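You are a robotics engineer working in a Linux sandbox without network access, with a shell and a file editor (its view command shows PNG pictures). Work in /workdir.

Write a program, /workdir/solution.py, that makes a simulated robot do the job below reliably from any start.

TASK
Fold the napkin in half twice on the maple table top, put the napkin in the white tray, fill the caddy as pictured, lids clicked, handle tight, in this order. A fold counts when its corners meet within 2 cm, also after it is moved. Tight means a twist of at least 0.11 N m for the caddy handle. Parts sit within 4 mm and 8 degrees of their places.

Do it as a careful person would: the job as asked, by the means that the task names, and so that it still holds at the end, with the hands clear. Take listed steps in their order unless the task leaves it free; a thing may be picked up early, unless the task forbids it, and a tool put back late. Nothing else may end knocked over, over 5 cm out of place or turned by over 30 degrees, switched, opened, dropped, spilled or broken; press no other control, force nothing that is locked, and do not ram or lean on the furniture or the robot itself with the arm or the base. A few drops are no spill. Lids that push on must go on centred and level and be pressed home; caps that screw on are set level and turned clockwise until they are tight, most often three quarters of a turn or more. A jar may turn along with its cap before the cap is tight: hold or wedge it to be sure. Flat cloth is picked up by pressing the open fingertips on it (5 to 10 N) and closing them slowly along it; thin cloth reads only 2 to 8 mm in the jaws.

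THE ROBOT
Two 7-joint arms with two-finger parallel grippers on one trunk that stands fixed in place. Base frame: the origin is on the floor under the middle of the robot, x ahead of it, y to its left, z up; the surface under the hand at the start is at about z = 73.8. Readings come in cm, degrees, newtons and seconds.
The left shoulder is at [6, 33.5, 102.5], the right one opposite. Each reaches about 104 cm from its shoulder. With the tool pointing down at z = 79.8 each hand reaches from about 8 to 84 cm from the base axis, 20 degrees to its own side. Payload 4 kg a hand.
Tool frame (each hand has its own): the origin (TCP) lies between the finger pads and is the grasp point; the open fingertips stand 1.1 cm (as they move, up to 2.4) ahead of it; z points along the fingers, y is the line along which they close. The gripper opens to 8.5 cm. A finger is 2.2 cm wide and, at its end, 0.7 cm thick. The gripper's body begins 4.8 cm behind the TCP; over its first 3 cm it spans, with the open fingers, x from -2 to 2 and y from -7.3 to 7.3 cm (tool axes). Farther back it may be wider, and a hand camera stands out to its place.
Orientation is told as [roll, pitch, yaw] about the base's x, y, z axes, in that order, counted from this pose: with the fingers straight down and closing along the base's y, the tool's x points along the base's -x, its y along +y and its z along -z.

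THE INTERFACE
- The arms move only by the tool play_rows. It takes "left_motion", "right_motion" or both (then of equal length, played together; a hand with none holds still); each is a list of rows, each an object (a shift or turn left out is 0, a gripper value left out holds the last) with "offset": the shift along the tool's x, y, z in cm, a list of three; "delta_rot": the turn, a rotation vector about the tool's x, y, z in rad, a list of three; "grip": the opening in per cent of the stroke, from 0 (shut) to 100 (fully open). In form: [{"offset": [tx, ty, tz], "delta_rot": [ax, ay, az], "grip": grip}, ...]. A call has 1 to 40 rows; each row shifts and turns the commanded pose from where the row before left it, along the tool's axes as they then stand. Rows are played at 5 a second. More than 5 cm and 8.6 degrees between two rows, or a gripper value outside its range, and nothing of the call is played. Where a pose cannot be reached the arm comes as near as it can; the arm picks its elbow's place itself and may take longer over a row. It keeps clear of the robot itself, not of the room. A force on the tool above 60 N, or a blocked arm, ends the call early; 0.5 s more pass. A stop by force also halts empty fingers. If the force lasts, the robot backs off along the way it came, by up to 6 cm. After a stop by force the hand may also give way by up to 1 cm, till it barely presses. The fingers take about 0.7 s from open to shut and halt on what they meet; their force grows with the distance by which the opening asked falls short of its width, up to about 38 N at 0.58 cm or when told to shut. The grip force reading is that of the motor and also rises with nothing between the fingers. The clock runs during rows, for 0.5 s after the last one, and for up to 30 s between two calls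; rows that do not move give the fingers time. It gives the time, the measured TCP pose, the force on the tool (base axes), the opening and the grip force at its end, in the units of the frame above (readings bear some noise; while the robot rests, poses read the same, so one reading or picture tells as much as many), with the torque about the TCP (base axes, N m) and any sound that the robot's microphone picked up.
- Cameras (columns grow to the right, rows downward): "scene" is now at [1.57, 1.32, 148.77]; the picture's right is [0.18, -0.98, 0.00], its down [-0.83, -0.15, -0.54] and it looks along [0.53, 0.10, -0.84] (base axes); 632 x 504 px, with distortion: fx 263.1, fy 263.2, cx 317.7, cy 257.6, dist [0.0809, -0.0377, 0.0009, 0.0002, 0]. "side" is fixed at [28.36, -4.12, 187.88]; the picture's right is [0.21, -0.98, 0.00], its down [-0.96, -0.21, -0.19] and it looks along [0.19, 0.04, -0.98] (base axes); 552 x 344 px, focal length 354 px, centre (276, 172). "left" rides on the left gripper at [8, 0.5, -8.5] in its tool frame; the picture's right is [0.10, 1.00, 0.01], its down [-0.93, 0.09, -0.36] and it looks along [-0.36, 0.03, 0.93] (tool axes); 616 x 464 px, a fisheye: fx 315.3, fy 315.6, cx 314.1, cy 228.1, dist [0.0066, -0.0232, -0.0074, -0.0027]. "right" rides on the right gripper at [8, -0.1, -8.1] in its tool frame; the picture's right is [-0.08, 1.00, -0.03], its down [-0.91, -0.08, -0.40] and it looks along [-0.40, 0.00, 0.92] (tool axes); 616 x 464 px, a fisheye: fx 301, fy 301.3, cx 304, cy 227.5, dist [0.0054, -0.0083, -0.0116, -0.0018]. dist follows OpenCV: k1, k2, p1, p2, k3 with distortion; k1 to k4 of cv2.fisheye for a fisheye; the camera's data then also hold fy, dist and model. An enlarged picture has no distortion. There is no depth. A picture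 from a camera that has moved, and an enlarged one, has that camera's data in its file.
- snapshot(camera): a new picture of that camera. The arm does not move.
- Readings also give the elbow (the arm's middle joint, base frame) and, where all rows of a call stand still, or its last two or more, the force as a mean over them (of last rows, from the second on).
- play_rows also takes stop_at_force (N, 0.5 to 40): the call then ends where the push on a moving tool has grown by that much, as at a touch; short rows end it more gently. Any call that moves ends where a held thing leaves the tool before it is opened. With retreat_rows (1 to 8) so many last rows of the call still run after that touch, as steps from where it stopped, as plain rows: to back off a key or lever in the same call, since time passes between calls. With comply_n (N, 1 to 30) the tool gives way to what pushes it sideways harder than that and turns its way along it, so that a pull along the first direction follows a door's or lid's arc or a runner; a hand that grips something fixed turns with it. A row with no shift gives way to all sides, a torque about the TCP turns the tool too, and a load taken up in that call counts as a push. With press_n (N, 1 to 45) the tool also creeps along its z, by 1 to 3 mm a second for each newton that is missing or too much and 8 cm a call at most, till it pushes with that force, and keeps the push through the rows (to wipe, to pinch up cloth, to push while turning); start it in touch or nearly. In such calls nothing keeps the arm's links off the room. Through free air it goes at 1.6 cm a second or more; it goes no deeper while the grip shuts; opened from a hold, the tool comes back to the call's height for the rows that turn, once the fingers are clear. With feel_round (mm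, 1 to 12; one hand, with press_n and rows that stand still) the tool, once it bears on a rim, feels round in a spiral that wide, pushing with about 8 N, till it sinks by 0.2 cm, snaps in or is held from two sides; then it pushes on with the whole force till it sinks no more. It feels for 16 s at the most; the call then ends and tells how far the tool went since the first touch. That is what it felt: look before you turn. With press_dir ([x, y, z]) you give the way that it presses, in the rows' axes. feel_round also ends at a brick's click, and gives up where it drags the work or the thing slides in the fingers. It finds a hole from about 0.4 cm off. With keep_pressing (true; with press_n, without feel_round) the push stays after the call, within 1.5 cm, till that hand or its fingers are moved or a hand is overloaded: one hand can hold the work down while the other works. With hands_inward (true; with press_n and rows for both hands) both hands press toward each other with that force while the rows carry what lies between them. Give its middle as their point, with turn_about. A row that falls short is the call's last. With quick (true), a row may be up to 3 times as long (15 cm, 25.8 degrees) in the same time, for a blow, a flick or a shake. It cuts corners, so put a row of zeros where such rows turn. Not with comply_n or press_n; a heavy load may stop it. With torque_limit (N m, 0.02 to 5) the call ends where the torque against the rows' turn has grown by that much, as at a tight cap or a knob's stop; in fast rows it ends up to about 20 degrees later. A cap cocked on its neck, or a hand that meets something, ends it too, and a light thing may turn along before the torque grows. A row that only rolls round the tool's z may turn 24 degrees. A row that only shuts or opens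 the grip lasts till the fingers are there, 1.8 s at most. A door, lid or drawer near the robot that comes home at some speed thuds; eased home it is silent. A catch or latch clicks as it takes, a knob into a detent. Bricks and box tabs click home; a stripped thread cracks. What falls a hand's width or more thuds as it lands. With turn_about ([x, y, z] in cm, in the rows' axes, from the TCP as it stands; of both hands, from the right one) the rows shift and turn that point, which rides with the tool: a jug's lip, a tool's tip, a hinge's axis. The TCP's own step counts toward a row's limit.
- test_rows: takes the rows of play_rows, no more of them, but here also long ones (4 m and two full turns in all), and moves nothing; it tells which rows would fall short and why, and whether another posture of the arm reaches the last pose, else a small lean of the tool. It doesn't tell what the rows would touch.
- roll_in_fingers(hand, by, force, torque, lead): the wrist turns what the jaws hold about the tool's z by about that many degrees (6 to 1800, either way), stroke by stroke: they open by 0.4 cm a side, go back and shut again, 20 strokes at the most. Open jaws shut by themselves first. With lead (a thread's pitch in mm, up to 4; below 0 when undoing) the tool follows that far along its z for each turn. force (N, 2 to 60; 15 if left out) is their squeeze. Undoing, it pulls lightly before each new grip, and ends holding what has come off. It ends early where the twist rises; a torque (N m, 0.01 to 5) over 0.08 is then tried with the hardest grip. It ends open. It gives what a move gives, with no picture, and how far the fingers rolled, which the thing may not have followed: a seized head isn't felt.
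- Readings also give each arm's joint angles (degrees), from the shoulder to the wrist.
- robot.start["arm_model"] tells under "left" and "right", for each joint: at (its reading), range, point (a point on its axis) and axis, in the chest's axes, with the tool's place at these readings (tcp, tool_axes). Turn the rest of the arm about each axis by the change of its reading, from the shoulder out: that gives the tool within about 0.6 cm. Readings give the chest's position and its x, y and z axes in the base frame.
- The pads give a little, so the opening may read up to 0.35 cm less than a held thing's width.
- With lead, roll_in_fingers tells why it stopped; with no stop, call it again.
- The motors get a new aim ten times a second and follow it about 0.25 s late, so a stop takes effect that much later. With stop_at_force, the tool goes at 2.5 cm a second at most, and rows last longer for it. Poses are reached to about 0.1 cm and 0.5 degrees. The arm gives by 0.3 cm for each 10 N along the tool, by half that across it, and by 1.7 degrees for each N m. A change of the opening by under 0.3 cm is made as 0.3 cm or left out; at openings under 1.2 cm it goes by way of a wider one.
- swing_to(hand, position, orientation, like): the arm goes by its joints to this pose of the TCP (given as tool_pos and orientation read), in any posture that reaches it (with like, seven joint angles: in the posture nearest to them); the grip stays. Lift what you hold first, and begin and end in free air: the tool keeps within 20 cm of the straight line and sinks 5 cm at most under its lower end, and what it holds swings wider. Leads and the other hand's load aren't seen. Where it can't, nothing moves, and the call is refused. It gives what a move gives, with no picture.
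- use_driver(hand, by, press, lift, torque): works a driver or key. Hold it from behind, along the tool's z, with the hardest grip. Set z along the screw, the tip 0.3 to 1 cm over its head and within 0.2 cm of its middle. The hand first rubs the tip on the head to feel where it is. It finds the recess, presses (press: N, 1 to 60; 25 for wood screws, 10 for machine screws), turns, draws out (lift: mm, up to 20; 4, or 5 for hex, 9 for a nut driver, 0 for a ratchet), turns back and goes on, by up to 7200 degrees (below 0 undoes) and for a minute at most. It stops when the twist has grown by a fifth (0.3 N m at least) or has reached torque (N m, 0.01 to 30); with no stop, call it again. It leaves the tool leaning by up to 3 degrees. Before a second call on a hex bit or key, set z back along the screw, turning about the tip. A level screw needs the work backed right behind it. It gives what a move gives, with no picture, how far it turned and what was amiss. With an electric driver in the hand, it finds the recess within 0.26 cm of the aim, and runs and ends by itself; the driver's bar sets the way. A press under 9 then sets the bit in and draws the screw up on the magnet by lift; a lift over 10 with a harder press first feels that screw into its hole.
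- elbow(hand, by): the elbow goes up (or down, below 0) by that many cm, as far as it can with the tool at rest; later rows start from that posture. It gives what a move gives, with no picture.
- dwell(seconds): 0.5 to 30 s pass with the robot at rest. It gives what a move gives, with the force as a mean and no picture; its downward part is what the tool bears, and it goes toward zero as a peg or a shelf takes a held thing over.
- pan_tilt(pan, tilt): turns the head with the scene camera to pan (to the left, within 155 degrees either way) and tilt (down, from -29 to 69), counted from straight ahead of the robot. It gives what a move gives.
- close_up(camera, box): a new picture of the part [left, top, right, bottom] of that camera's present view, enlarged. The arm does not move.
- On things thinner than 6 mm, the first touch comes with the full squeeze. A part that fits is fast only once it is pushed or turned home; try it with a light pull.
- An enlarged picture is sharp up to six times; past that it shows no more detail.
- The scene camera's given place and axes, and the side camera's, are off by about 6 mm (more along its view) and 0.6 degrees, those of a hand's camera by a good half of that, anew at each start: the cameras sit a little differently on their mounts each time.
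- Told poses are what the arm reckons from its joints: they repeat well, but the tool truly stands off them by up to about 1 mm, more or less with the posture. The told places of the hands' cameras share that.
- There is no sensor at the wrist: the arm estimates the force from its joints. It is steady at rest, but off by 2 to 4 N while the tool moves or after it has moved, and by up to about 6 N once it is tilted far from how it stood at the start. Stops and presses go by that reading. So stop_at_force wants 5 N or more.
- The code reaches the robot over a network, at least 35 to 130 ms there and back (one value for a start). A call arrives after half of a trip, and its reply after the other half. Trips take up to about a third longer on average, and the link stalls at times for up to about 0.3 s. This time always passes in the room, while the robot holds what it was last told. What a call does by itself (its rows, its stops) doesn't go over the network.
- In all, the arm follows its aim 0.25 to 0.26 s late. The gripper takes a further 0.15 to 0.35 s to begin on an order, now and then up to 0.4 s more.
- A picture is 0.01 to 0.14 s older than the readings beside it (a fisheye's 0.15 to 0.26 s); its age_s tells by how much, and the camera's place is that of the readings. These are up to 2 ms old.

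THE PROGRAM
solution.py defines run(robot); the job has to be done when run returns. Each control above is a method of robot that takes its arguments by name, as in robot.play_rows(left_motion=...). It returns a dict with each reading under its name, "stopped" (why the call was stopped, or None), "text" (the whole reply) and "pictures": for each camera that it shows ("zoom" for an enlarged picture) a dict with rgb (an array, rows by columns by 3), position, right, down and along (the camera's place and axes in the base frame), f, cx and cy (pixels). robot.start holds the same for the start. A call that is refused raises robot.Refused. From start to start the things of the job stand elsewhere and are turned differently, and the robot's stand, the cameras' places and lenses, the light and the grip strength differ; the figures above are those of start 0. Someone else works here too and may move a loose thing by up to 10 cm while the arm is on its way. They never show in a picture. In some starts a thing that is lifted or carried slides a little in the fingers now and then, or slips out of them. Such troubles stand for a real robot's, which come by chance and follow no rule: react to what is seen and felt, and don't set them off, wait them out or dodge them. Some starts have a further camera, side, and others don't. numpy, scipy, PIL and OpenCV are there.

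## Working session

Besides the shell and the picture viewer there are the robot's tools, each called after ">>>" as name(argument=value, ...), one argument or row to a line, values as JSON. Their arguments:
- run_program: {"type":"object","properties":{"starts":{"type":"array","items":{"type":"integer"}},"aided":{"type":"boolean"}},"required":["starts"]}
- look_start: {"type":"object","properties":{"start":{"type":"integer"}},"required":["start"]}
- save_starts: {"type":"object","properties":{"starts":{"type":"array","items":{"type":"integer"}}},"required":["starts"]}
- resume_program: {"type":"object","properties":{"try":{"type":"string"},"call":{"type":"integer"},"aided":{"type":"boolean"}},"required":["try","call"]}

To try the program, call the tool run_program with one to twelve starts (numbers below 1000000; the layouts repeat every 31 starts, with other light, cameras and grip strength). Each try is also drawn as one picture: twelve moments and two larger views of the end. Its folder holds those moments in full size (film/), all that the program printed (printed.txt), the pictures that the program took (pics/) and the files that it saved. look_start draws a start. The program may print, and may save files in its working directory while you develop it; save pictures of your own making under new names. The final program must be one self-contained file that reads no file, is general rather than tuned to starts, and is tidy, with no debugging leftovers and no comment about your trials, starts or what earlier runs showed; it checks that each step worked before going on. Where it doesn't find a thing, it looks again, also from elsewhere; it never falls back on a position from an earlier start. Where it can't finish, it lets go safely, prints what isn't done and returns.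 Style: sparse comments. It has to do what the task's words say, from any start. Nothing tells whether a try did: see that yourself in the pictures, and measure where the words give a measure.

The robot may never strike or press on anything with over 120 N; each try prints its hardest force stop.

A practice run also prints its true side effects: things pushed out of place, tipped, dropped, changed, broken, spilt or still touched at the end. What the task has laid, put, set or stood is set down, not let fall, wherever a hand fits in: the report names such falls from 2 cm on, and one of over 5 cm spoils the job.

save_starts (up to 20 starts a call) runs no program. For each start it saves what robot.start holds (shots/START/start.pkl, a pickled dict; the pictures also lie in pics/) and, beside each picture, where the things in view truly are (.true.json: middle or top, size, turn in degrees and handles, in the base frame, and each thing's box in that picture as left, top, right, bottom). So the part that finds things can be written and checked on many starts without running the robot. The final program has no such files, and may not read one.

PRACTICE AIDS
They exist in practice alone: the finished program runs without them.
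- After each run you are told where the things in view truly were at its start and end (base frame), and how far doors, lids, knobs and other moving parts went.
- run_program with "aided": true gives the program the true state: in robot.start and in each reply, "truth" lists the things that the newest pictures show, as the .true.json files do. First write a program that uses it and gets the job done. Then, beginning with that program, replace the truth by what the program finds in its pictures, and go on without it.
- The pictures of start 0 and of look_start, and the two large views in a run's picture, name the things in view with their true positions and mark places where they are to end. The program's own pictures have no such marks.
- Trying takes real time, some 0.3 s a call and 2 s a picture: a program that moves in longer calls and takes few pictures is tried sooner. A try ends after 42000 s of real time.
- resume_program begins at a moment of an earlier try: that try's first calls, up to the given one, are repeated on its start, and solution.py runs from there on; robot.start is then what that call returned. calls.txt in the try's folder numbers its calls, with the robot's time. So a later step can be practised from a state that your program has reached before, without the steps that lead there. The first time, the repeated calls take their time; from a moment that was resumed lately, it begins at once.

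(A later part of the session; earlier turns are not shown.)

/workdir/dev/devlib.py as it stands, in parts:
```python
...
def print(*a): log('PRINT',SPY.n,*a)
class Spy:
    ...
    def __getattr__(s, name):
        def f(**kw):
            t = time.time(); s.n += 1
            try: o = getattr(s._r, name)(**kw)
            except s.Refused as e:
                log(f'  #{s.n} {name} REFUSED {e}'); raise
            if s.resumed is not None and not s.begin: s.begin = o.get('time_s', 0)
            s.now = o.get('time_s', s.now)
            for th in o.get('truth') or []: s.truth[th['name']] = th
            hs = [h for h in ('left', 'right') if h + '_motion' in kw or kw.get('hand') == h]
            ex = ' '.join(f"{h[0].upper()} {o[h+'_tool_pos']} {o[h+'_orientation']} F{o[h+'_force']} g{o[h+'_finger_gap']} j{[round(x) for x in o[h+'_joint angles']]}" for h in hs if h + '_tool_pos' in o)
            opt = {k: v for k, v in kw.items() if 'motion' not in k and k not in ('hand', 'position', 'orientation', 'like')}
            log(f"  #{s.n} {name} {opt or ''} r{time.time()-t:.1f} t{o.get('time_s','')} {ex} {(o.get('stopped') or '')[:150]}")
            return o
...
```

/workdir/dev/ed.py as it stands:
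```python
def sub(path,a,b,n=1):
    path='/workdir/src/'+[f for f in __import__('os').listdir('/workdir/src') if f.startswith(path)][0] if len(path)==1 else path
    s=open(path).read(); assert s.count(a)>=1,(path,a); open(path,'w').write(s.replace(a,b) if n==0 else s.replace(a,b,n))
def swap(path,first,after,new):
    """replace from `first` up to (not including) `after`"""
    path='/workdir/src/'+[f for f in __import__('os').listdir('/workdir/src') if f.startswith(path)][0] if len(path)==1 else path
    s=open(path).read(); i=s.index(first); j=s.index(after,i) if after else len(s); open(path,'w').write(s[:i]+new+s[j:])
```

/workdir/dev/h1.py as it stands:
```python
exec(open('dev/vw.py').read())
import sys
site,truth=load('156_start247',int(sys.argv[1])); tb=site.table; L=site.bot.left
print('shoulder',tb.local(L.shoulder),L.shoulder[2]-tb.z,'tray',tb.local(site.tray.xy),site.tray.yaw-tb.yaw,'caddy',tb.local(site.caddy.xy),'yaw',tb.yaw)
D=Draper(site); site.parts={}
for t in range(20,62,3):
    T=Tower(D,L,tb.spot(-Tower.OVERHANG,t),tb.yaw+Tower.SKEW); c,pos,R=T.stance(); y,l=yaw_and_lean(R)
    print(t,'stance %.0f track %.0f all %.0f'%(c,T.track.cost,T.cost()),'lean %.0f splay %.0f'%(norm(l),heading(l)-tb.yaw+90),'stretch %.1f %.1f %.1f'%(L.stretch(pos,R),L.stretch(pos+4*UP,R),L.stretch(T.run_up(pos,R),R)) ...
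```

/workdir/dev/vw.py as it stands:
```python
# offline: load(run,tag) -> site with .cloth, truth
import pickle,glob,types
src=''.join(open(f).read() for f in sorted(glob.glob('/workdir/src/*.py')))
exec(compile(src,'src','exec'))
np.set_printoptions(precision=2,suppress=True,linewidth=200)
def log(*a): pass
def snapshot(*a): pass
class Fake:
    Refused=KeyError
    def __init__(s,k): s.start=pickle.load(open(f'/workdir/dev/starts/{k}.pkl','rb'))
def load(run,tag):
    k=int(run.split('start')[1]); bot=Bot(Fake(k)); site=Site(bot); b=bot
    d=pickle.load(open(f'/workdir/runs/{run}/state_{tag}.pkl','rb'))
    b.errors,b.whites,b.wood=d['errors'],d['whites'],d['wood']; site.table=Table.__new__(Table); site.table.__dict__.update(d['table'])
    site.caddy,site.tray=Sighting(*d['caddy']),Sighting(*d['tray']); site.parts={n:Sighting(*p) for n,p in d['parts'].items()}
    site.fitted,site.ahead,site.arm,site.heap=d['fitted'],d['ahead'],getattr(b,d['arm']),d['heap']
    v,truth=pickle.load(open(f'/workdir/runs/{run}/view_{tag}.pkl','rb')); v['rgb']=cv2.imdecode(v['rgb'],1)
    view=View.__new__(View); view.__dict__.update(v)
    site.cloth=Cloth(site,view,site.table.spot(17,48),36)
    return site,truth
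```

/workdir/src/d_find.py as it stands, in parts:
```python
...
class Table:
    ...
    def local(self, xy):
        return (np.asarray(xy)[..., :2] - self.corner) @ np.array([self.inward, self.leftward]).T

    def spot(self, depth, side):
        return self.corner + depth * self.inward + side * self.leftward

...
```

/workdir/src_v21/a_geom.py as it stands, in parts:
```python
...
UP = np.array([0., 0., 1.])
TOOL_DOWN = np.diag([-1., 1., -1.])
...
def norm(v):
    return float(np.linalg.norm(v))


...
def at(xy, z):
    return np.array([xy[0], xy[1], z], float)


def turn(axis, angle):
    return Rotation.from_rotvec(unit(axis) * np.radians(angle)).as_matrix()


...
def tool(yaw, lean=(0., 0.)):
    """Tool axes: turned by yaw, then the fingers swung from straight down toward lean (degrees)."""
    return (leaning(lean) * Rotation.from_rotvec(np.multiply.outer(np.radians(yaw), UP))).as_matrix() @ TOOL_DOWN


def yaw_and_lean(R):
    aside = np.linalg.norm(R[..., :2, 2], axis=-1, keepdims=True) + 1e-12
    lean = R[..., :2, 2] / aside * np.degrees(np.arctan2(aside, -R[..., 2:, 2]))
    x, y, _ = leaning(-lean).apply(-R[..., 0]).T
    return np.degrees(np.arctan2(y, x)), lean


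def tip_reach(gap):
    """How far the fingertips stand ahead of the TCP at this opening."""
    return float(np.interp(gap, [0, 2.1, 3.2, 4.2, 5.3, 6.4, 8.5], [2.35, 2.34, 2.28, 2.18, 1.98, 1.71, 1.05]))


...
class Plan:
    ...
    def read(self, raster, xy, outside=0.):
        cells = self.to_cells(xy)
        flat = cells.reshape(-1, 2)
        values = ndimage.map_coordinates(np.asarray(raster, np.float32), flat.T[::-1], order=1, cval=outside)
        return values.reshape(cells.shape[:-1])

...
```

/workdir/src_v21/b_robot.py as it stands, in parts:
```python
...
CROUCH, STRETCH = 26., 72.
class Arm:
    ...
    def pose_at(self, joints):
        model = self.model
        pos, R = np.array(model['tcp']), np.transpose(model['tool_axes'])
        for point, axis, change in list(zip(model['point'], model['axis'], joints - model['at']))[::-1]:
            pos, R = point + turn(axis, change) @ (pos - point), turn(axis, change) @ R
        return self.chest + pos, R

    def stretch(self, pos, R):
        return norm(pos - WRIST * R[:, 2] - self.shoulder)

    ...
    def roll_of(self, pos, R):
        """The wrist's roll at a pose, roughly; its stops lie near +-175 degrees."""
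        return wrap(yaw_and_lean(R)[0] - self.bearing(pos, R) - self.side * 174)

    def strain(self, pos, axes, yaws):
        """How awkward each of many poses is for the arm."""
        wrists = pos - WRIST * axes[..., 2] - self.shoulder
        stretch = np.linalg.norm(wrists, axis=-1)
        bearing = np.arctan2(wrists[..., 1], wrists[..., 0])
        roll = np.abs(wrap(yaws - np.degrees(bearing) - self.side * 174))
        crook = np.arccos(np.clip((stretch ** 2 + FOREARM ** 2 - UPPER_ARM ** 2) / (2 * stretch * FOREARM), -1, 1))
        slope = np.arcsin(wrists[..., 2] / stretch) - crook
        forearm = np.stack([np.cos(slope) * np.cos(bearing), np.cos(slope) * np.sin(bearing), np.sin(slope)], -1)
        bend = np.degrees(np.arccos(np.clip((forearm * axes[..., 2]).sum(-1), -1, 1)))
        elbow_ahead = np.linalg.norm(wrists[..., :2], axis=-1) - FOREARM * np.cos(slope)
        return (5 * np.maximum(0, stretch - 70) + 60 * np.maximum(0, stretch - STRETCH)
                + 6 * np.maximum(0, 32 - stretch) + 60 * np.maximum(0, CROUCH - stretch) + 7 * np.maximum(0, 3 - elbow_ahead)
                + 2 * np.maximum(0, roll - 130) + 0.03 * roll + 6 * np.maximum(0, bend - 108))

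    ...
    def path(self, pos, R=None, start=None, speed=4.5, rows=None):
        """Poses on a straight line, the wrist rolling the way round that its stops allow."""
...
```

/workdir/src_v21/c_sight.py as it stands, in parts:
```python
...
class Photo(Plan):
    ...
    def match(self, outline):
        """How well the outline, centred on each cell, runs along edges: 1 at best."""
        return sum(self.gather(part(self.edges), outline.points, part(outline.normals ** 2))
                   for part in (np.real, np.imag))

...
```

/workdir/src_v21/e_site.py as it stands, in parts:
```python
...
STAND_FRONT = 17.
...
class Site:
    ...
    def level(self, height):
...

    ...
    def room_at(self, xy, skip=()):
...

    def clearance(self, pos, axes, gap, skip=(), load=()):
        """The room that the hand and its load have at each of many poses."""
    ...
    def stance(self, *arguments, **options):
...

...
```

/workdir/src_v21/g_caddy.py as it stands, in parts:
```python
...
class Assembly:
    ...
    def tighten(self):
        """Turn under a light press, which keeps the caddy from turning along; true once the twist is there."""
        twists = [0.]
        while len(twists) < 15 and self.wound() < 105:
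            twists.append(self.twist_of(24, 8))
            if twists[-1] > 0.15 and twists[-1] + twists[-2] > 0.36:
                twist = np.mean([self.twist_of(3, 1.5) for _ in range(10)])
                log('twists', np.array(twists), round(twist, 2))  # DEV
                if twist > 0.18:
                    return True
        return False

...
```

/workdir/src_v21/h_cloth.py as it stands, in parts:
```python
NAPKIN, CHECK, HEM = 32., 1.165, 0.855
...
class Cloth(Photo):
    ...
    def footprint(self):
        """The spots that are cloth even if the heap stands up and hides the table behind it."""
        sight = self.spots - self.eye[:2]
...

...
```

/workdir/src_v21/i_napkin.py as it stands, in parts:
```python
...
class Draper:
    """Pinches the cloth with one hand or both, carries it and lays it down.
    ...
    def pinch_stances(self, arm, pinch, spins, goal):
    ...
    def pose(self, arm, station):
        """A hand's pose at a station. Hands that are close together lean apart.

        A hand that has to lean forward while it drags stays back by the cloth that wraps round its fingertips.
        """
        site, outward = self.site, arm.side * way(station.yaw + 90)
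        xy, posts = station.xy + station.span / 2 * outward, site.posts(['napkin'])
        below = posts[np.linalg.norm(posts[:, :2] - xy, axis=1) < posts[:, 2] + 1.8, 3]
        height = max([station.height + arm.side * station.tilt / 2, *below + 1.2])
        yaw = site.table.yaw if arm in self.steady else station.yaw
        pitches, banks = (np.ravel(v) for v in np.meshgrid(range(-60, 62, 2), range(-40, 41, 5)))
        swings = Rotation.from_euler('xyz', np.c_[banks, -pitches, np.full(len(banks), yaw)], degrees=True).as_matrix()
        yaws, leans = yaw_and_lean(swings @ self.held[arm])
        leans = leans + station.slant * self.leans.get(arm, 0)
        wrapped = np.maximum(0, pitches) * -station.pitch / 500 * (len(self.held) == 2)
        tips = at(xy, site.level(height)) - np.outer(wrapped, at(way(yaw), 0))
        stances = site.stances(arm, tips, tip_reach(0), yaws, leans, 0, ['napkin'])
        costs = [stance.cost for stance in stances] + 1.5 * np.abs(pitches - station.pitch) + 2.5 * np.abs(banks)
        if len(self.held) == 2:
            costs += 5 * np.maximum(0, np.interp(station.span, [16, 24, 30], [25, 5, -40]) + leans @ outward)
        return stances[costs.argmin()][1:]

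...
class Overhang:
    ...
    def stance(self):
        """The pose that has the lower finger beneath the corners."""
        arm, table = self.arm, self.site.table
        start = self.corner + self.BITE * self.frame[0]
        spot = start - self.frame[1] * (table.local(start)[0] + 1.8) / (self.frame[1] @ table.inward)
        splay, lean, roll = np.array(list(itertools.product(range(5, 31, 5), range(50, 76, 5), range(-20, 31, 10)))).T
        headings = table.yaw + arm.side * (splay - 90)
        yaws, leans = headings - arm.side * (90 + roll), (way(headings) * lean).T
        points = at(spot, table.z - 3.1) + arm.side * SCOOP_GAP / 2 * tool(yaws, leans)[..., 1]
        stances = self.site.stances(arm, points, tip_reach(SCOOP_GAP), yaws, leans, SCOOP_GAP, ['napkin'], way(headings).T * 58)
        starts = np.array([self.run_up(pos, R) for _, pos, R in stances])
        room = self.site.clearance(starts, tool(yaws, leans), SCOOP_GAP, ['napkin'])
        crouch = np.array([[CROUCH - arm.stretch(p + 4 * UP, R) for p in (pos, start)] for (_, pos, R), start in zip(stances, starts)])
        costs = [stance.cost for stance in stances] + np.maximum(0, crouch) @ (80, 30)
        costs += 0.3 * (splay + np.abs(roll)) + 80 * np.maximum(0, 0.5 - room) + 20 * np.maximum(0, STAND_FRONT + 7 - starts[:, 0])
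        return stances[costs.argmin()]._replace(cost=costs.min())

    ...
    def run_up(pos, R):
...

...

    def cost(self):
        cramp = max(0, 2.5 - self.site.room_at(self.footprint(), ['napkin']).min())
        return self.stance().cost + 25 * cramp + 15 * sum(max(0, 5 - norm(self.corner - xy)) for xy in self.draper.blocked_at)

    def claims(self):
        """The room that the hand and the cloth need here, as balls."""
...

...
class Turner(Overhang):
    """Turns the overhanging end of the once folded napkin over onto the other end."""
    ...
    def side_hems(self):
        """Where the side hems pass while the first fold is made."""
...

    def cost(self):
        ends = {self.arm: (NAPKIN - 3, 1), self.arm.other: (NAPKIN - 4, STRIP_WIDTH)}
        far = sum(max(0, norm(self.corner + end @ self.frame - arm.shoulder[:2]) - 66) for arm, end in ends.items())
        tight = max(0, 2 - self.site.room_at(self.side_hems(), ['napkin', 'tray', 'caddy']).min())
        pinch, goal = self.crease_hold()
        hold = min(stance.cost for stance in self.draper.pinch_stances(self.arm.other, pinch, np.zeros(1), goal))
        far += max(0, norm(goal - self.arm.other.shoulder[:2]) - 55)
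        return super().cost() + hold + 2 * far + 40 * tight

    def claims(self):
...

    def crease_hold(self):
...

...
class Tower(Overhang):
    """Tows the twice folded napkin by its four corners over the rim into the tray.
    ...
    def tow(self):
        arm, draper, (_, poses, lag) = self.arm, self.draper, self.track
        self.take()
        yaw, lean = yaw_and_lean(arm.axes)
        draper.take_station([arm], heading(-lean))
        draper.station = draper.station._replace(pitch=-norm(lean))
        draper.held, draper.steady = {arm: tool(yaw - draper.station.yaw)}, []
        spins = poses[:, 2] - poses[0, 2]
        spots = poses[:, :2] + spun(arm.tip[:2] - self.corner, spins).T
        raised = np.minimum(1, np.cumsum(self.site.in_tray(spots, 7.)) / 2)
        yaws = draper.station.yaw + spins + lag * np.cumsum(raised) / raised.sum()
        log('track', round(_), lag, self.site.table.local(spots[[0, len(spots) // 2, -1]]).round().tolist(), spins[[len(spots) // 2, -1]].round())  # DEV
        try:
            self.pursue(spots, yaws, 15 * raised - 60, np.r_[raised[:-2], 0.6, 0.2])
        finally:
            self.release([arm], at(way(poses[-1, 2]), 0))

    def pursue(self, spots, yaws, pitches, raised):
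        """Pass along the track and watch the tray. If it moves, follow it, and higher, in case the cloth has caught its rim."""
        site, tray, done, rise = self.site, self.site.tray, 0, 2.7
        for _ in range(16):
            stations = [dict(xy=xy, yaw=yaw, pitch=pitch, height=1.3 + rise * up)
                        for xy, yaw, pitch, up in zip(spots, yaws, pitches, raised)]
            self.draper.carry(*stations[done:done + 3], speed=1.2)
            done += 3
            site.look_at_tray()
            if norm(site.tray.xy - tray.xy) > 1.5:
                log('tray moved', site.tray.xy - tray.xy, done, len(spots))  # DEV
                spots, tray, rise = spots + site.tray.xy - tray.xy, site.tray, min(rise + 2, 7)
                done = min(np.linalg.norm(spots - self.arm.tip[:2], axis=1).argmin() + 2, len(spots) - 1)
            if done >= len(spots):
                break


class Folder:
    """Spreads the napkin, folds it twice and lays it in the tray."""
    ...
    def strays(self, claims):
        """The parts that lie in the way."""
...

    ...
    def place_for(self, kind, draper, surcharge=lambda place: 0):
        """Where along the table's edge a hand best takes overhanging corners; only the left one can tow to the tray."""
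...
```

```bash
cd /workdir && cat > dev/h4.py <<'E'
exec(open('dev/vw.py').read())
site,truth=load('156_start247',18); tb=site.table; L,R=site.bot.arms
def chain(arm,j):
    m=arm.model; pts=[]
    for k in (1,3,5):
        pos=np.array(m['point'][k],float)
        for point,axis,ch in list(zip(m['point'],m['axis'],np.array(j)-m['at']))[:k][::-1]:
            pos=point+turn(axis,ch)@(pos-point)
        pts.append(arm.chest+pos)
    p,A=arm.pose_at(np.array(j,float)); return pts+[p],A
print(L.model['range'],R.model['range'],tb.yaw)
for jl,jr in (([-72,49,-21,117,-40,44,58],[91,69,33,40,-6,67,-45]),([-54,44,3,115,-55,53,66],[94,72,47,40,-18,62,-37]),([-77,46,-36,118,-25,38,35],[93,71,43,36,-10,75,-42])):
    (a,A),(b,B)=chain(L,jl),chain(R,jr)
    print(np.array(a).round(0).tolist(),np.array(b).round(0).tolist(),R.stretch(b[-1],B))
    seg=lambda c:np.vstack([np.linspace(p,q,30) for p,q in zip(c,c[1:])])
    D=np.linalg.norm(seg(a)[:,None]-seg(b),axis=2); print(D.min(),np.unravel_index(D.argmin(),D.shape))
E
python3 dev/h4.py; grep -A1 "^arc" runs/156_start2[123]?/log.txt runs/154*/log.txt | grep "#" | sed -E 's/.*start([0-9]+).* (j\[.*\]) R .* (j\[.*\])/\1 \2 \3/'
```

```text
[[-175.0, 175.0], [-126.0, 126.0], [-175.0, 175.0], [2.0, 145.0], [-175.0, 175.0], [-117.0, 117.0], [-175.0, 175.0]] [[-175.0, 175.0], [-126.0, 126.0], [-175.0, 175.0], [2.0, 145.0], [-175.0, 175.0], [-117.0, 117.0], [-175.0, 175.0]] 43.4022388682268
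[[5.0, 33.0, 102.0], [15.0, 63.0, 130.0], [27.0, 66.0, 101.0], [39.0, 47.0, 80.0]] [[7.0, -33.0, 102.0], [6.0, 6.0, 117.0], [16.0, 35.0, 110.0], [29.0, 37.0, 82.0]] 69.37631538614792
9.474994178065659 (np.int64(6), np.int64(59))
[[6.0, 33.0, 102.0], [23.0, 57.0, 133.0], [29.0, 67.0, 103.0], [41.0, 50.0, 80.0]] [[7.0, -33.0, 102.0], [4.0, 7.0, 115.0], [16.0, 35.0, 109.0], [32.0, 39.0, 82.0]] 69.44653936404845
7.610168154972145 (np.int64(7), np.int64(59))
[[5.0, 33.0, 102.0], [12.0, 62.0, 132.0], [30.0, 63.0, 106.0], [40.0, 45.0, 83.0]] [[7.0, -33.0, 102.0], [5.0, 7.0, 116.0], [15.0, 36.0, 111.0], [31.0, 35.0, 84.0]] 70.22094281635617
9.203754068088903 (np.int64(7), np.int64(59))
218 j[-19, 69, -47, 92, -4, 31, 6] j[91, 67, 50, 79, -12, 64, -58] 
219 j[-25, 63, -34, 94, -23, 40, 26] j[84, 73, 44, 53, -11, 81, -60] 
221 j[5, 69, -27, 61, -13, 68, 2] j[74, 69, 34, 61, -3, 85, -64] 
221 j[0, 67, -31, 71, -15, 57, 8] j[80, 69, 39, 66, -4, 81, -65] 
225 j[-12, 59, -27, 92, -18, 51, 15] j[85, 76, 39, 46, -7, 95, -70] 
229 j[-41, 61, -37, 99, -14, 46, 30] j[87, 75, 40, 38, -8, 83, -71] 
230 j[85, 77, 39, 40, -5, 88, -70] j[-22, 56, -22, 100, -31, 42, 36] 
234 j[-9, 63, -34, 86, -12, 50, 6] j[84, 71, 37, 60, -5, 86, -68] 
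236 j[73, 75, 45, 38, -18, 82, -56] j[-15, 73, -23, 57, -22, 73, 19] 
239 j[-80, 51, -32, 115, -31, 37, 45] j[92, 72, 40, 38, -10, 62, -40] 
239 j[-80, 48, -34, 116, -28, 35, 41] j[90, 70, 33, 38, -4, 63, -42] 
239 j[-54, 44, 3, 115, -55, 53, 66] j[94, 72, 47, 40, -18, 62, -37] 
189 j[-27, 74, -54, 108, 6, 17, 0] j[88, 61, 29, 82, 6, 67, -74] 
204 j[-24, 63, -26, 85, -30, 48, 38] j[78, 76, 46, 39, -15, 81, -63] 
205 j[71, 74, 39, 39, -12, 81, -59] j[-18, 73, -26, 62, -26, 67, 27] 
206 j[76, 77, 44, 35, -16, 84, -64] j[-23, 65, -27, 79, -24, 54, 32] 
206 j[76, 76, 44, 36, -16, 83, -63] j[-23, 65, -28, 79, -23, 54, 32] 
206 j[-8, 53, -12, 131, -106, 48, 96] j[33, 56, -6, 63, 4, 60, -32] stopped in row 5 (right hand): the held thing left the tool; the commanded pose is now the measured one
207 j[-32, 66, -39, 106, -25, 31, 36] j[89, 74, 41, 54, -7, 84, -68] 
207 j[-30, 65, -37, 107, -30, 31, 40] j[89, 73, 38, 56, -4, 83, -69] 
209 j[90, 59, 30, 84, 2, 69, -74] j[-23, 70, -51, 108, -11, 21, 15] 
209 j[88, 58, 27, 83, 4, 70, -78] j[-25, 73, -54, 109, 2, 19, 3] 
210 j[90, 68, 44, 74, -4, 70, -66] j[-16, 63, -39, 96, -22, 31, 22] 
211 j[-19, 66, -34, 85, -22, 43, 26] j[82, 77, 46, 48, -7, 84, -64] 
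212 j[78, 75, 41, 36, -17, 81, -66] j[-28, 66, -27, 80, -20, 60, 32] 
213 j[82, 61, 30, 81, 2, 68, -72] j[-19, 75, -52, 96, -1, 27, 8] 
214 j[-26, 71, -32, 74, -22, 56, 32] j[77, 76, 42, 39, -9, 79, -66] 
214 j[-20, 69, -27, 68, -21, 63, 27] j[55, 78, -39, 33, -117, -93, 93] 
```

```bash
cd /workdir && cat > dev/h5.py <<'E'
exec(open('dev/vw.py').read())
for run,tag in (('156_start247',9),('156_start239',9)):
    site,truth=load(run,tag); tb=site.table; L,R=site.bot.arms
    print(run,'shoulders',tb.local(L.shoulder),tb.local(R.shoulder),'tray',tb.local(site.tray.xy),'caddy',tb.local(site.caddy.xy),'yaw',tb.yaw, [tb.local(p.xy).round().tolist() for p in site.parts.values()])
    D=Draper(site); site.parts={}
    for t in range(15,35,2):
        T=Turner(D,R,tb.spot(-Turner.OVERHANG,t),tb.yaw-Turner.SKEW); c,pos,A=T.stance(); y,l=yaw_and_lean(A)
        pinch,goal=T.crease_hold(); hold=min(s.cost for s in D.pinch_stances(L,pinch,np.zeros(1),goal))
        print(t,'stance %.0f hold %.0f all %.0f'%(c,hold,T.cost()),'lean %.0f'%norm(l),'stretch %.1f'%R.stretch(pos,A),'room %.1f'%site.room_at(T.footprint(),['napkin']).min(),'hems %.1f'%site.room_at(T.side_hems(),['napkin']).min(),'far %.1f'%norm(T.corner+(NAPKIN-3,1)@T.frame-R.shoulder[:2]))
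E
python3 dev/h5.py; grep -h "^arc" runs/15[1-6]_*/log.txt | sort | uniq | awk '{print $3,$4,$5,$6}' | tr '\n' ';'; grep -h "^lane" runs/156_start2{39,47}/log.txt
```

```text
156_start247 shoulders [-17.84  67.51] [-63.19  19.56] tray [27.21 73.31] caddy [31.41 22.58] yaw 43.4022388682268 [[30.0, 10.0], [20.0, 13.0], [15.0, 8.0], [15.0, 22.0], [16.0, 16.0], [7.0, 6.0], [5.0, 12.0], [11.0, 14.0], [9.0, 24.0]]
15 stance 7 hold 2 all 16 lean 60 stretch 62.8 room 9.9 hems 1.4 far 70.0
17 stance 7 hold 2 all 18 lean 60 stretch 62.0 room 10.2 hems -0.3 far 70.7
19 stance 7 hold 2 all 19 lean 60 stretch 61.1 room 10.5 hems -0.9 far 71.5
21 stance 7 hold 2 all 21 lean 60 stretch 60.4 room 10.1 hems -0.8 far 72.3
23 stance 7 hold 2 all 22 lean 60 stretch 59.7 room 8.2 hems -0.9 far 73.1
25 stance 7 hold 2 all 24 lean 60 stretch 59.0 room 6.4 hems -0.7 far 74.0
27 stance 7 hold 2 all 26 lean 60 stretch 58.4 room 4.7 hems -0.6 far 75.0
29 stance 7 hold 1 all 28 lean 60 stretch 57.9 room 3.2 hems -1.1 far 76.0
31 stance 7 hold 1 all 31 lean 60 stretch 57.4 room 2.5 hems -0.1 far 77.0
33 stance 7 hold 1 all 52 lean 60 stretch 57.0 room 1.7 hems -0.2 far 78.0
156_start239 shoulders [-20.46  65.87] [-68.46  20.58] tray [31.02 75.95] caddy [28.26 17.02] yaw 46.66133230190882 [[12.0, 3.0], [12.0, 18.0], [4.0, 10.0], [22.0, 4.0], [11.0, 12.0], [7.0, 20.0], [36.0, 5.0], [17.0, 10.0], [17.0, 23.0]]
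15 stance 7 hold 2 all 26 lean 60 stretch 67.9 room 6.2 hems -1.5 far 74.7
17 stance 7 hold 2 all 27 lean 60 stretch 67.0 room 6.5 hems -1.1 far 75.3
19 stance 7 hold 2 all 28 lean 60 stretch 66.2 room 6.9 hems -0.8 far 76.0
21 stance 7 hold 2 all 30 lean 60 stretch 65.5 room 7.4 hems -1.2 far 76.7
23 stance 7 hold 2 all 31 lean 60 stretch 64.8 room 8.3 hems -0.4 far 77.5
25 stance 7 hold 1 all 33 lean 60 stretch 64.2 room 9.6 hems -0.4 far 78.3
27 stance 7 hold 1 all 34 lean 60 stretch 63.6 room 8.8 hems 1.5 far 79.2
29 stance 7 hold 1 all 36 lean 60 stretch 63.1 room 7.2 hems 2.6 far 80.1
31 stance 7 hold 1 all 38 lean 60 stretch 62.6 room 5.9 hems 0.7 far 81.0
33 stance 7 hold 1 all 40 lean 60 stretch 62.2 room 4.9 hems -0.5 far 82.0
[[-50.0, -1.0], [-33.0, 22.0]];[[-51.0, -1.0], [-33.0, 23.0]];[[-51.0, -1.0], [-34.0, 21.0]];[[-33.0, 19.0], [-52.0, -3.0]];[[-33.0, 18.0], [-52.0, -0.0]];[[-51.0, 1.0], [-24.0, 25.0]];[[-51.0, 1.0], [-24.0, 26.0]];[[-28.0, 21.0], [-51.0, 1.0]];[[-37.0, -16.0], [-39.0, 15.0]];[[-41.0, -11.0], [-37.0, 20.0]];[[-51.0, 1.0], [-23.0, 26.0]];[[-46.0, -3.0], [-29.0, 20.0]];[[-38.0, -14.0], [-38.0, 20.0]];[[-39.0, -13.0], [-38.0, 19.0]];[[-51.0, 2.0], [-18.0, 22.0]];[[-32.0, 27.0], [-46.0, 1.0]];[[-49.0, -0.0], [-18.0, 32.0]];[[-50.0, 3.0], [-18.0, 27.0]];[[-51.0, 2.0], [-18.0, 27.0]];[[-51.0, 2.0], [-19.0, 27.0]];[[-29.0, 25.0], [-40.0, -2.0]];[[-46.0, -3.0], [-19.0, 23.0]];[[-46.0, 0.0], [-29.0, 25.0]];[[-46.0, 1.0], [-33.0, 28.0]];[[-13.0, 19.0], [-46.0, 1.0]];[[-19.0, 21.0], [-46.0, 1.0]];[[-19.0, 26.0], [-46.0, 1.0]];[[-45.0, 5.0], [-19.0, 24.0]];[[-13.0, 20.0], [-46.0, -4.0]];[[-19.0, 22.0], [-45.0, 1.0]];[[-50.0, 0.0], [-14.0, 36.0]];[[-19.0, 19.0], [-51.0, -4.0]];[[-51.0, -1.0], [-13.0, 36.0]];[[-46.0, -2.0], [-19.0, 25.0]];[[-20.0, 18.0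], [-47.0, -10.0]];[[-44.0, 1.0], [-14.0, 34.0]];[[-43.0, 2.0], [-14.0, 35.0]];[[-44.0, 3.0], [-11.0, 30.0]];[[-44.0, 2.0], [-11.0, 31.0]];[[-38.0, 16.0], [-56.0, -1.0]];[[-33.0, 19.0], [-51.0, -0.0]];[[-34.0, 20.0], [-50.0, -2.0]];[[-38.0, 18.0], [-53.0, -4.0]];[[-39.0, 17.0], [-56.0, -3.0]];[[-52.0, -2.0], [-33.0, 17.0]];[[-33.0, 17.0], [-53.0, -2.0]];[[-51.0, -3.0], [-33.0, 19.0]];[[-56.0, -7.0], [-39.0, 15.0]];lane 44.51759910492336
lane 44.57380530343431
```

```bash
cd /workdir && cat > /tmp/e.py <<'E'
exec(open('dev/ed.py').read())
sub('b',"""        return (5 * np.maximum(0, stretch - 70) + 60 * np.maximum(0, stretch - STRETCH)
""","""        from_other = np.linalg.norm(wrists + self.shoulder - self.other.shoulder, axis=-1)
        return (5 * np.maximum(0, stretch - 70) + 60 * np.maximum(0, stretch - STRETCH) + 15 * np.maximum(0, 18 - from_other)
""")
sub('i',"""    def cost(self):
        ends = {self.arm: (NAPKIN - 3, 1)""","""    def landing_strain(self):
        yaws, leans = np.full(8, self.yaw - 90 * self.arm.side), np.linspace((-13, 10), (-13, 45), 8) @ self.frame
        axes, tip = tool(yaws, leans), at(self.corner + (NAPKIN - 3, 1) @ self.frame, self.site.level(1.4))
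        return self.arm.strain(tip - tip_reach(0) * axes[..., 2], axes, yaws).min()

    def cost(self):
        ends = {self.arm: (NAPKIN - 3, 1)""")
sub('i',"return super().cost() + hold + 2 * far + 40 * tight","return super().cost() + self.landing_strain() + hold + 2 * far + 40 * tight")
sub('g','''        """Turn under a light press, which keeps the caddy from turning along; true once the twist is there."""
        twists = [0.]
''','''        """Turn under a light press, which keeps the caddy from turning along; true once the twist is there.

        A lower reading will do where the hand sinks, for then the pads slide round a knob that turns no further.
        """
        twists, height = [0.], self.arm.pos[2]
''')
sub('g',"if twist > 0.18:","if twist > (0.11 if self.arm.pos[2] < height - 0.6 else 0.18):")
E
python3 /tmp/e.py; cat > dev/h6.py <<'E'
exec(open('dev/vw.py').read())
import os
seen=set()
for run in sorted(os.listdir('runs'),reverse=True):
    if not re.match(r'1[45]\d_start',run): continue
    k=int(run.split('start')[1])
    if k%31 in seen or not os.path.exists(f'runs/{run}/view_0.pkl'): continue
    seen.add(k%31)
    site,truth=load(run,0); tb=site.table
    F=Folder.__new__(Folder); F.site=site; cleared=copy.copy(site); cleared.parts={}
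    out=[]
    ls=Turner.landing_strain
    for f in (lambda s:0,ls):
        Turner.landing_strain=f
        p=F.place_for(Turner,Draper(cleared),lambda place: 12*len(F.strays(place.claims())))
        out.append('%s t%.0f ls %.0f strays %d'%(p.arm.name,tb.local(p.corner)[1],ls(p),len(F.strays(p.claims()))))
    print(k%31,run,*out,sep=' | ',flush=True)
E
time python3 dev/h6.py
```

```text
30 | 156_start247 | right t31 ls 176 strays 4 | right t17 ls 1 strays 7
28 | 156_start245 | right t37 ls 2 strays 3 | right t37 ls 2 strays 3
26 | 156_start243 | left t53 ls 3 strays 3 | left t53 ls 3 strays 3
22 | 156_start239 | right t31 ls 178 strays 2 | right t17 ls 4 strays 6
19 | 156_start236 | left t53 ls 2 strays 2 | left t53 ls 2 strays 2
17 | 156_start234 | right t25 ls 2 strays 4 | right t25 ls 2 strays 4
13 | 156_start230 | left t62 ls 2 strays 0 | left t62 ls 2 strays 0
12 | 156_start229 | right t20 ls 2 strays 6 | right t20 ls 2 strays 6
8 | 156_start225 | right t23 ls 2 strays 4 | right t23 ls 2 strays 4
4 | 156_start221 | right t26 ls 2 strays 4 | right t26 ls 2 strays 4
2 | 156_start219 | right t33 ls 2 strays 3 | right t33 ls 2 strays 3
1 | 156_start218 | left t52 ls 29 strays 3 | right t24 ls 2 strays 4
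27 | 154_start213 | left t61 ls 2 strays 2 | left t61 ls 2 strays 2
25 | 154_start211 | right t30 ls 2 strays 3 | right t30 ls 2 strays 3
24 | 154_start210 | left t59 ls 2 strays 4 | left t59 ls 2 strays 4
23 | 154_start209 | left t72 ls 2 strays 2 | left t72 ls 2 strays 2
21 | 154_start207 | left t66 ls 2 strays 2 | left t66 ls 2 strays 2
20 | 154_start206 | left t53 ls 2 strays 5 | left t53 ls 2 strays 5
18 | 154_start204 | right t36 ls 2 strays 2 | right t36 ls 2 strays 2
15 | 154_start201 | right t20 ls 3 strays 6 | right t20 ls 3 strays 6
3 | 154_start189 | right t28 ls 2 strays 3 | right t28 ls 2 strays 3
16 | 151_start171 | left t70 ls 2 strays 1 | left t70 ls 2 strays 1
9 | 151_start164 | left t60 ls 2 strays 2 | left t60 ls 2 strays 2
6 | 151_start161 | left t59 ls 2 strays 2 | left t59 ls 2 strays 2
0 | 151_start155 | left t62 ls 2 strays 2 | left t62 ls 2 strays 2
29 | 148_start153 | left t69 ls 2 strays 4 | left t69 ls 2 strays 4
14 | 148_start138 | left t61 ls 2 strays 2 | left t61 ls 2 strays 2
11 | 148_start135 | right t29 ls 2 strays 4 | right t29 ls 2 strays 4
10 | 148_start134 | left t58 ls 2 strays 2 | left t58 ls 2 strays 2
7 | 148_start131 | left t51 ls 2 strays 4 | left t51 ls 2 strays 4
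5 | 148_start129 | right t26 ls 2 strays 4 | right t26 ls 2 strays 4
real	0m39.111s
user	0m39.002s
sys	0m0.184s
```

```bash
cd /workdir && cat > /tmp/e.py <<'E'
exec(open('dev/ed.py').read())
sub('b',"15 * np.maximum(0, 18 - from_other)","15 * np.maximum(0, 17 - from_other)")
E
python3 /tmp/e.py; python3 dev/h5.py | cut -c1-150; python3 dev/h1.py 55; sed -n '/#64[4-9] /p;/#65[0-9] /p;/#66[0-5] /p' runs/156_start247/log.txt | cut -c1-290; sed -n '/def clearance/,/def stances/p' src/e_site.py
```

```text
156_start247 shoulders [-17.84  67.51] [-63.19  19.56] tray [27.21 73.31] caddy [31.41 22.58] yaw 43.4022388682268 [[30.0, 10.0], [20.0, 13.0], [15.0,
15 stance 7 hold 2 all 18 lean 60 stretch 62.8 room 9.9 hems 1.4 far 70.0
17 stance 7 hold 2 all 19 lean 60 stretch 62.0 room 10.2 hems -0.3 far 70.7
19 stance 7 hold 2 all 21 lean 60 stretch 61.1 room 10.5 hems -0.9 far 71.5
21 stance 7 hold 2 all 30 lean 60 stretch 60.4 room 10.1 hems -0.8 far 72.3
23 stance 7 hold 2 all 53 lean 60 stretch 59.7 room 8.2 hems -0.9 far 73.1
25 stance 7 hold 2 all 101 lean 60 stretch 59.0 room 6.4 hems -0.7 far 74.0
27 stance 7 hold 2 all 124 lean 60 stretch 58.4 room 4.7 hems -0.6 far 75.0
29 stance 7 hold 1 all 171 lean 60 stretch 57.9 room 3.2 hems -1.1 far 76.0
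31 stance 7 hold 1 all 200 lean 60 stretch 57.4 room 2.5 hems -0.1 far 77.0
33 stance 7 hold 1 all 205 lean 60 stretch 57.0 room 1.7 hems -0.2 far 78.0
156_start239 shoulders [-20.46  65.87] [-68.46  20.58] tray [31.02 75.95] caddy [28.26 17.02] yaw 46.66133230190882 [[12.0, 3.0], [12.0, 18.0], [4.0, 
15 stance 7 hold 2 all 27 lean 60 stretch 67.9 room 6.2 hems -1.5 far 74.7
17 stance 7 hold 2 all 28 lean 60 stretch 67.0 room 6.5 hems -1.1 far 75.3
19 stance 7 hold 2 all 45 lean 60 stretch 66.2 room 6.9 hems -0.8 far 76.0
21 stance 7 hold 2 all 67 lean 60 stretch 65.5 room 7.4 hems -1.2 far 76.7
23 stance 7 hold 2 all 117 lean 60 stretch 64.8 room 8.3 hems -0.4 far 77.5
25 stance 7 hold 1 all 144 lean 60 stretch 64.2 room 9.6 hems -0.4 far 78.3
27 stance 7 hold 1 all 179 lean 60 stretch 63.6 room 8.8 hems 1.5 far 79.2
29 stance 7 hold 1 all 210 lean 60 stretch 63.1 room 7.2 hems 2.6 far 80.1
31 stance 7 hold 1 all 197 lean 60 stretch 62.6 room 5.9 hems 0.7 far 81.0
33 stance 7 hold 1 all 184 lean 60 stretch 62.2 room 4.9 hems -0.5 far 82.0
shoulder [-17.84  67.51] 29.359992841497913 tray [27.19 73.31] 20.43533906065639 caddy [31.4  22.58] yaw 43.4022388682268
20 stance 32 track 119 all 152 lean 50 splay 5 stretch 31.8 30.9 26.7 room 8.1 [48.31 12.37 73.33] [35.07 24.12 93.23]
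23 stance 117 track 113 all 230 lean 50 splay 5 stretch 29.3 28.3 24.5 room 6.9 [46.25 14.55 73.33] [33.01 26.3  93.23]
26 stance 203 track 109 all 312 lean 50 splay 5 stretch 27.0 25.9 22.5 room 6.3 [44.19 16.73 73.33] [30.95 28.48 93.23]
29 stance 446 track 105 all 551 lean 75 splay 5 stretch 26.7 23.6 24.8 room 6.7 [40.05 18.69 73.33] [22.18 34.55 81.34]
32 stance 548 track 102 all 650 lean 75 splay 5 stretch 25.7 22.5 24.5 room 7.2 [37.99 20.86 73.33] [20.12 36.73 81.34]
35 stance 640 track 101 all 741 lean 75 splay 5 stretch 25.0 21.8 24.5 room 7.6 [35.93 23.04 73.33] [18.06 38.91 81.34]
38 stance 673 track 100 all 773 lean 75 splay 5 stretch 24.7 21.4 25.0 room 8.1 [33.86 25.22 73.33] [15.99 41.09 81.34]
41 stance 637 track 100 all 737 lean 75 splay 5 stretch 24.8 21.5 25.7 room 23.2 [31.8  27.4  73.33] [13.93 43.27 81.34]
44 stance 556 track 100 all 656 lean 75 splay 5 stretch 25.2 22.0 26.8 room 23.0 [29.74 29.58 73.33] [11.87 45.45 81.34]
47 stance 430 track 102 all 531 lean 75 splay 5 stretch 26.0 22.8 28.2 room 22.8 [27.68 31.76 73.33] [ 9.81 47.63 81.34]
50 stance 362 track 104 all 465 lean 75 splay 5 stretch 27.1 24.1 29.8 room 10.1 [25.62 33.94 73.33] [ 7.75 49.81 81.34]
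53 stance 265 track 108 all 373 lean 75 splay 5 stretch 28.6 25.8 31.8 room 8.9 [23.91 36.5  73.38] [ 6.04 52.37 81.39]
56 stance 347 track 134 all 480 lean 70 splay 5 stretch 28.1 25.7 31.7 room 7.6 [22.41 38.89 73.4 ] [ 5.14 54.21 83.99]
59 stance 360 track 213 all 573 lean 70 splay 5 stretch 29.4 27.1 33.4 room 6.3 [19.65 40.29 73.4 ] [ 2.39 55.61 83.99]
  #644 play_rows  r3.3 t1296.9 L [19.25, 48.28, 92.72] [47.5, -6.1, -126.3] F[0.9, 1.5, 1.3] g5.97 j[-117, 25, -25, 129, -25, 65, 53] 
  #645 elbow {'by': 25} r0.8 t1298.2 L [19.19, 48.28, 92.66] [47.8, -5.7, -126.4] F[3.0, 0.5, 1.0] g5.97 j[-106, 23, -10, 130, -29, 68, 60] 
  #646 play_rows  r1.6 t1300.8 L [26.45, 33.0, 77.9] [74.9, 9.3, -134.0] F[2.8, 0.5, 0.5] g5.97 j[-115, 86, -19, 142, -44, 26, 114] 
  #647 play_rows  r1.0 t1302.1 L [26.44, 33.11, 74.59] [75.0, 9.8, -134.4] F[1.4, 0.8, 1.5] g5.97 j[-114, 90, -17, 137, -42, 27, 115] 
  #648 play_rows {'stop_at_force': 10} r1.9 t1305.1 L [31.0, 29.07, 73.4] [74.6, 9.4, -134.1] F[1.8, 1.2, 1.3] g5.97 j[-118, 105, -29, 140, -49, 5, 118] 
  #649 play_rows  r6.0 t1308.3 L [31.02, 29.22, 76.2] [74.6, 9.8, -134.1] F[2.0, 0.9, 0.3] g5.97 j[-118, 103, -33, 144, -50, 2, 116] 
  #650 snapshot {'camera': 'scene'} r1.0 t  
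  #651 play_rows  r8.2 t1310.9 L [30.43, 30.24, 73.75] [75.6, 9.9, -134.5] F[1.8, -1.4, 5.3] g0.27 j[-115, 101, -26, 139, -48, 13, 118] 
  #652 snapshot {'camera': 'scene'} r0.7 t  
  #653 play_rows  r5.3 t1312.3 L [30.4, 30.4, 74.64] [75.0, 9.8, -134.3] F[1.2, -0.1, 0.1] g0.27 j[-116, 100, -28, 140, -49, 11, 118] 
  #654 play_rows  r9.6 t1314.4 L [29.36, 29.55, 74.64] [65.8, -4.2, -149.8] F[-1.0, -0.3, 2.8] g0.27 j[-87, 80, -25, 138, -52, 23, 96] stopped in row 8 (left hand): the force on the tool passed its limit at 79 N (the readings are from after the stop); the commanded pose is now the mea
  #655 play_rows  r10.5 t1317.1 L [29.48, 29.5, 74.62] [65.8, -3.5, -149.2] F[0.3, 0.1, 1.5] g0.27 j[-89, 81, -26, 138, -53, 22, 98] stopped in row 11 (left hand): the force on the tool passed its limit at 69 N (the readings are from after the stop); the commanded pose is now the me
  #656 play_rows  r11.3 t1320.1 L [29.53, 29.52, 74.46] [65.5, -4.0, -149.0] F[1.1, 0.1, 1.0] g0.27 j[-89, 81, -26, 138, -53, 21, 97] stopped in row 12 (left hand): the force on the tool passed its limit at 66 N (the readings are from after the stop); the commanded pose is now the me
  #657 play_rows  r13.6 t1323.2 L [29.43, 29.8, 74.58] [66.3, -4.1, -147.4] F[1.6, 2.6, 0.9] g0.27 j[-91, 82, -26, 138, -53, 21, 98] stopped in row 13 (left hand): the force on the tool passed its limit at 71 N (the readings are from after the stop); the commanded pose is now the me
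  #658 close_up {'camera': 'scene', 'box': [95, 137, 301, 301]} r0.8 t  
  #659 play_rows  r7.9 t1325.1 L [28.08, 30.25, 75.49] [67.1, 0.6, -151.6] F[0.9, -2.9, 0.3] g0.27 j[-90, 79, -23, 138, -46, 26, 98] stopped in row 5 (left hand): the force on the tool passed its limit at 70 N (the readings are from after the stop); the commanded pose is now the mea
  #660 play_rows  r5.9 t1326.5 L [27.97, 30.57, 75.65] [67.7, 1.3, -150.4] F[-0.6, 0.6, 1.9] g0.27 j[-92, 79, -23, 138, -46, 26, 98] stopped in row 5 (left hand): the force on the tool passed its limit at 67 N (the readings are from after the stop); the commanded pose is now the mea
  #661 play_rows  r8.0 t1328.2 L [27.89, 30.78, 75.62] [68.1, 1.0, -150.0] F[-2.9, -0.3, 2.9] g0.27 j[-92, 79, -23, 137, -45, 27, 98] stopped in row 6 (left hand): the force on the tool passed its limit at 71 N (the readings are from after the stop); the commanded pose is now the mea
  #662 play_rows  r7.8 t1330.1 L [28.07, 30.6, 75.74] [68.0, 0.9, -149.8] F[1.1, -1.1, 1.6] g0.27 j[-93, 80, -24, 138, -45, 26, 98] stopped in row 7 (left hand): the force on the tool passed its limit at 72 N (the readings are from after the stop); the commanded pose is now the mea
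  #663 play_rows  r3.5 t1331.1 L [28.05, 30.51, 75.81] [68.1, 1.3, -149.6] F[-0.7, -2.6, -0.1] g1.57 j[-93, 80, -24, 138, -45, 26, 98] 
  #664 play_rows  r5.4 t1332.8 L [26.15, 33.81, 77.28] [67.9, 1.1, -149.9] F[2.3, 0.1, 0.5] g4.51 j[-93, 72, -18, 135, -39, 37, 93] 
  #665 play_rows  r2.3 t1333.8 L [26.14, 33.77, 83.33] [67.7, 1.2, -150.0] F[2.2, 0.1, 0.6] g4.51 j[-93, 60, -20, 139, -39, 43, 88] 
    def clearance(self, pos, axes, gap, skip=(), load=()):
        """The room that the hand and its load have at each of many poses."""
        balls = np.vstack([hand_balls(gap), *load])
        centres = pos[:, None] + np.einsum('nij,mj->nmi', axes, balls[:, :3])
        in_channel = np.clip(np.minimum(-self.table.local(centres)[..., 0], centres[..., 0] - STAND_FRONT), 0, None)
        over_table = np.hypot(np.maximum(centres[..., 2] - self.table.z, 0), in_channel) - balls[:, 3]
        over_table = np.where(balls[:, 2] < -4, over_table, 30)
        return np.minimum(self.room(centres, balls[:, 3], skip), over_table).min(1)

    def stances(self, arm, point, depth, yaws, leans, gap, skip=(), best_lean=0.):
```

```bash
cd /workdir && cat > /tmp/e.py <<'E'
exec(open('dev/ed.py').read())
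sub('i',"np.meshgrid(range(-60, 62, 2), range(-40, 41, 5))","np.meshgrid(np.arange(min(-60, station.pitch), 62, 2), range(-40, 41, 5))")
sub('i',"20 * np.maximum(0, STAND_FRONT + 7 - starts[:, 0])","60 * np.maximum(0, STAND_FRONT + 9 - starts[:, 0])")
sub('i',"""            self.pursue(spots, yaws, 15 * raised - 60, np.r_[raised[:-2], 0.6, 0.2])
""","""            self.pursue(spots, yaws, pitches, np.r_[raised[:-2], 0.6, 0.2])
""")
sub('i',"""        log('track', round(_)""","""        pitches = 15 * raised - np.maximum(60, norm(lean) - 5 * np.arange(len(spots)))
        log('track', round(_)""")
sub('i',"height=1.3 + rise * up)","height=1.3 + rise * up + max(0, -60 - pitch) / 8)")
E
python3 /tmp/e.py; grep -n "STAND_FRONT" src/*.py | head -3; cat > dev/h7.py <<'E'
exec(open('dev/vw.py').read())
import sys
site,truth=load('156_start247',55); tb=site.table; L=site.bot.left; b=site.bot
def put(arm,pos,R):
    b.state[arm.name+'_tool_pos']=pos; b.state[arm.name+'_orientation']=Rotation.from_matrix(R@TOOL_DOWN).as_euler('xyz',degrees=True); b.state[arm.name+'_finger_gap']=0.3
    j=arm.joints; j[6]=-arm.side*arm.roll_of(pos,R); b.state[arm.name+'_joint angles']=j
D=Draper(site); site.parts={}
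for t in (47,49,51,53):
    T=Tower(D,L,tb.spot(-Tower.OVERHANG,t),tb.yaw+Tower.SKEW); c,pos,R=T.stance(); print('t',t,round(c),T.run_up(pos,R))
    if t not in (49,51): continue
    T.take=lambda: put(L,pos-R@[0,3,tip_reach(0)-tip_reach(6)]+4.1*UP,R)
    def follow(tr):
        p=np.array([q[0] for q in tr[L]]); A=np.array([q[1] for q in tr[L]])
        print(' room',site.clearance(p,A,0,['napkin']).round(1),'\n str',np.array([L.stretch(*q) for q in tr[L]]).round(1),'\n lean',np.array([norm(yaw_and_lean(a)[1]) for a in A]).round(),'h',(p[:,2]+tip_reach(0)*A[:,2,2]-tb.z).round(1))
        put(L,*tr[L][-1]); follow.n+=1
        if follow.n==2: raise Trouble
    follow.n=0; D.follow=follow; site.look_at_tray=lambda:0; T.release=lambda *a:0
    try: T.tow()
    except Trouble: pass
E
python3 dev/h7.py; sed -n '/def hand_balls/,/^$/p' src/*.py
```

```text
src/e_site.py:4:STAND_FRONT = 17.
src/e_site.py:105:        in_channel = np.clip(np.minimum(-self.table.local(centres)[..., 0], centres[..., 0] - STAND_FRONT), 0, None)
src/i_napkin.py:343:        costs += 0.3 * (splay + np.abs(roll)) + 80 * np.maximum(0, 0.5 - room) + 60 * np.maximum(0, STAND_FRONT + 9 - starts[:, 0])
t 47 430 [27.68 31.76 73.33]
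t 49 389 [26.31 33.22 73.33]
 room [0.1 0.1 0.7 0.6 0.6 0.7 0.7] 
 str [26.3 26.3 26.5 26.4 26.4 27.2 28.2] 
 lean [75. 75. 75. 73. 70. 67. 65.] h [1.  2.1 3.2 2.9 2.5 2.2 1.9]
 room [0.7 0.8 0.9 0.9 0.9 0.9 0.9] 
 str [28.2 29.2 30.3 32.1 34.  35.8 37.6] 
 lean [65. 62. 60. 60. 60. 60. 60.] h [1.9 1.6 1.3 1.3 1.3 1.3 1.3]
t 51 385 [24.93 34.67 73.33]
 room [0.1 0.1 0.7 0.6 0.6 0.7 0.7] 
 str [27.2 27.3 27.4 27.5 27.6 28.5 29.7] 
 lean [75. 75. 75. 73. 70. 67. 65.] h [1.  2.1 3.2 2.9 2.5 2.2 1.9]
 room [0.7 0.8 0.9 0.9 0.9 0.9 0.9] 
 str [29.7 30.8 32.  33.9 35.9 37.8 39.7] 
 lean [65. 62. 60. 60. 60. 60. 60.] h [1.9 1.6 1.3 1.3 1.3 1.3 1.3]
t 53 389 [23.91 36.5  73.38]
def hand_balls(gap):
    """The hand as balls in the tool frame: x, y, z and radius."""
    reach, pad = tip_reach(gap), gap / 2
    finger = [(x, pad + 0.4 + 0.1 * z, reach - z, 0.45) for x in (-0.7, 0.7) for z in (0.45, 1.3, 2.2)]
    finger += [(0, pad + 0.8, reach - 3.4, 1.1), (0, pad + 1.5, reach - 5.2, 1.6), (0, 3.2 + pad / 2, -6.3, 2.)]
    half = np.array(finger + [(0, 1.6, -6.6, 2.)])
    body = [(0, 0, -12, 4.3), (0, 0, -18, 4.8), (0, 0, -24, 4.8), (0, 0, -30, 5.5), (-4.8, 0, -12.5, 2.2)]
    camera = [(8.6, 0, -9.7, 2.2), (6, 0, -12, 1.5), (5.5, 0, -18, 4.2), (5.8, 2.9, -16.3, 2.3), (5.8, -2.9, -16.3, 2.3)]
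    return np.vstack([half, half * [1, -1, 1, 1], body, camera])
```

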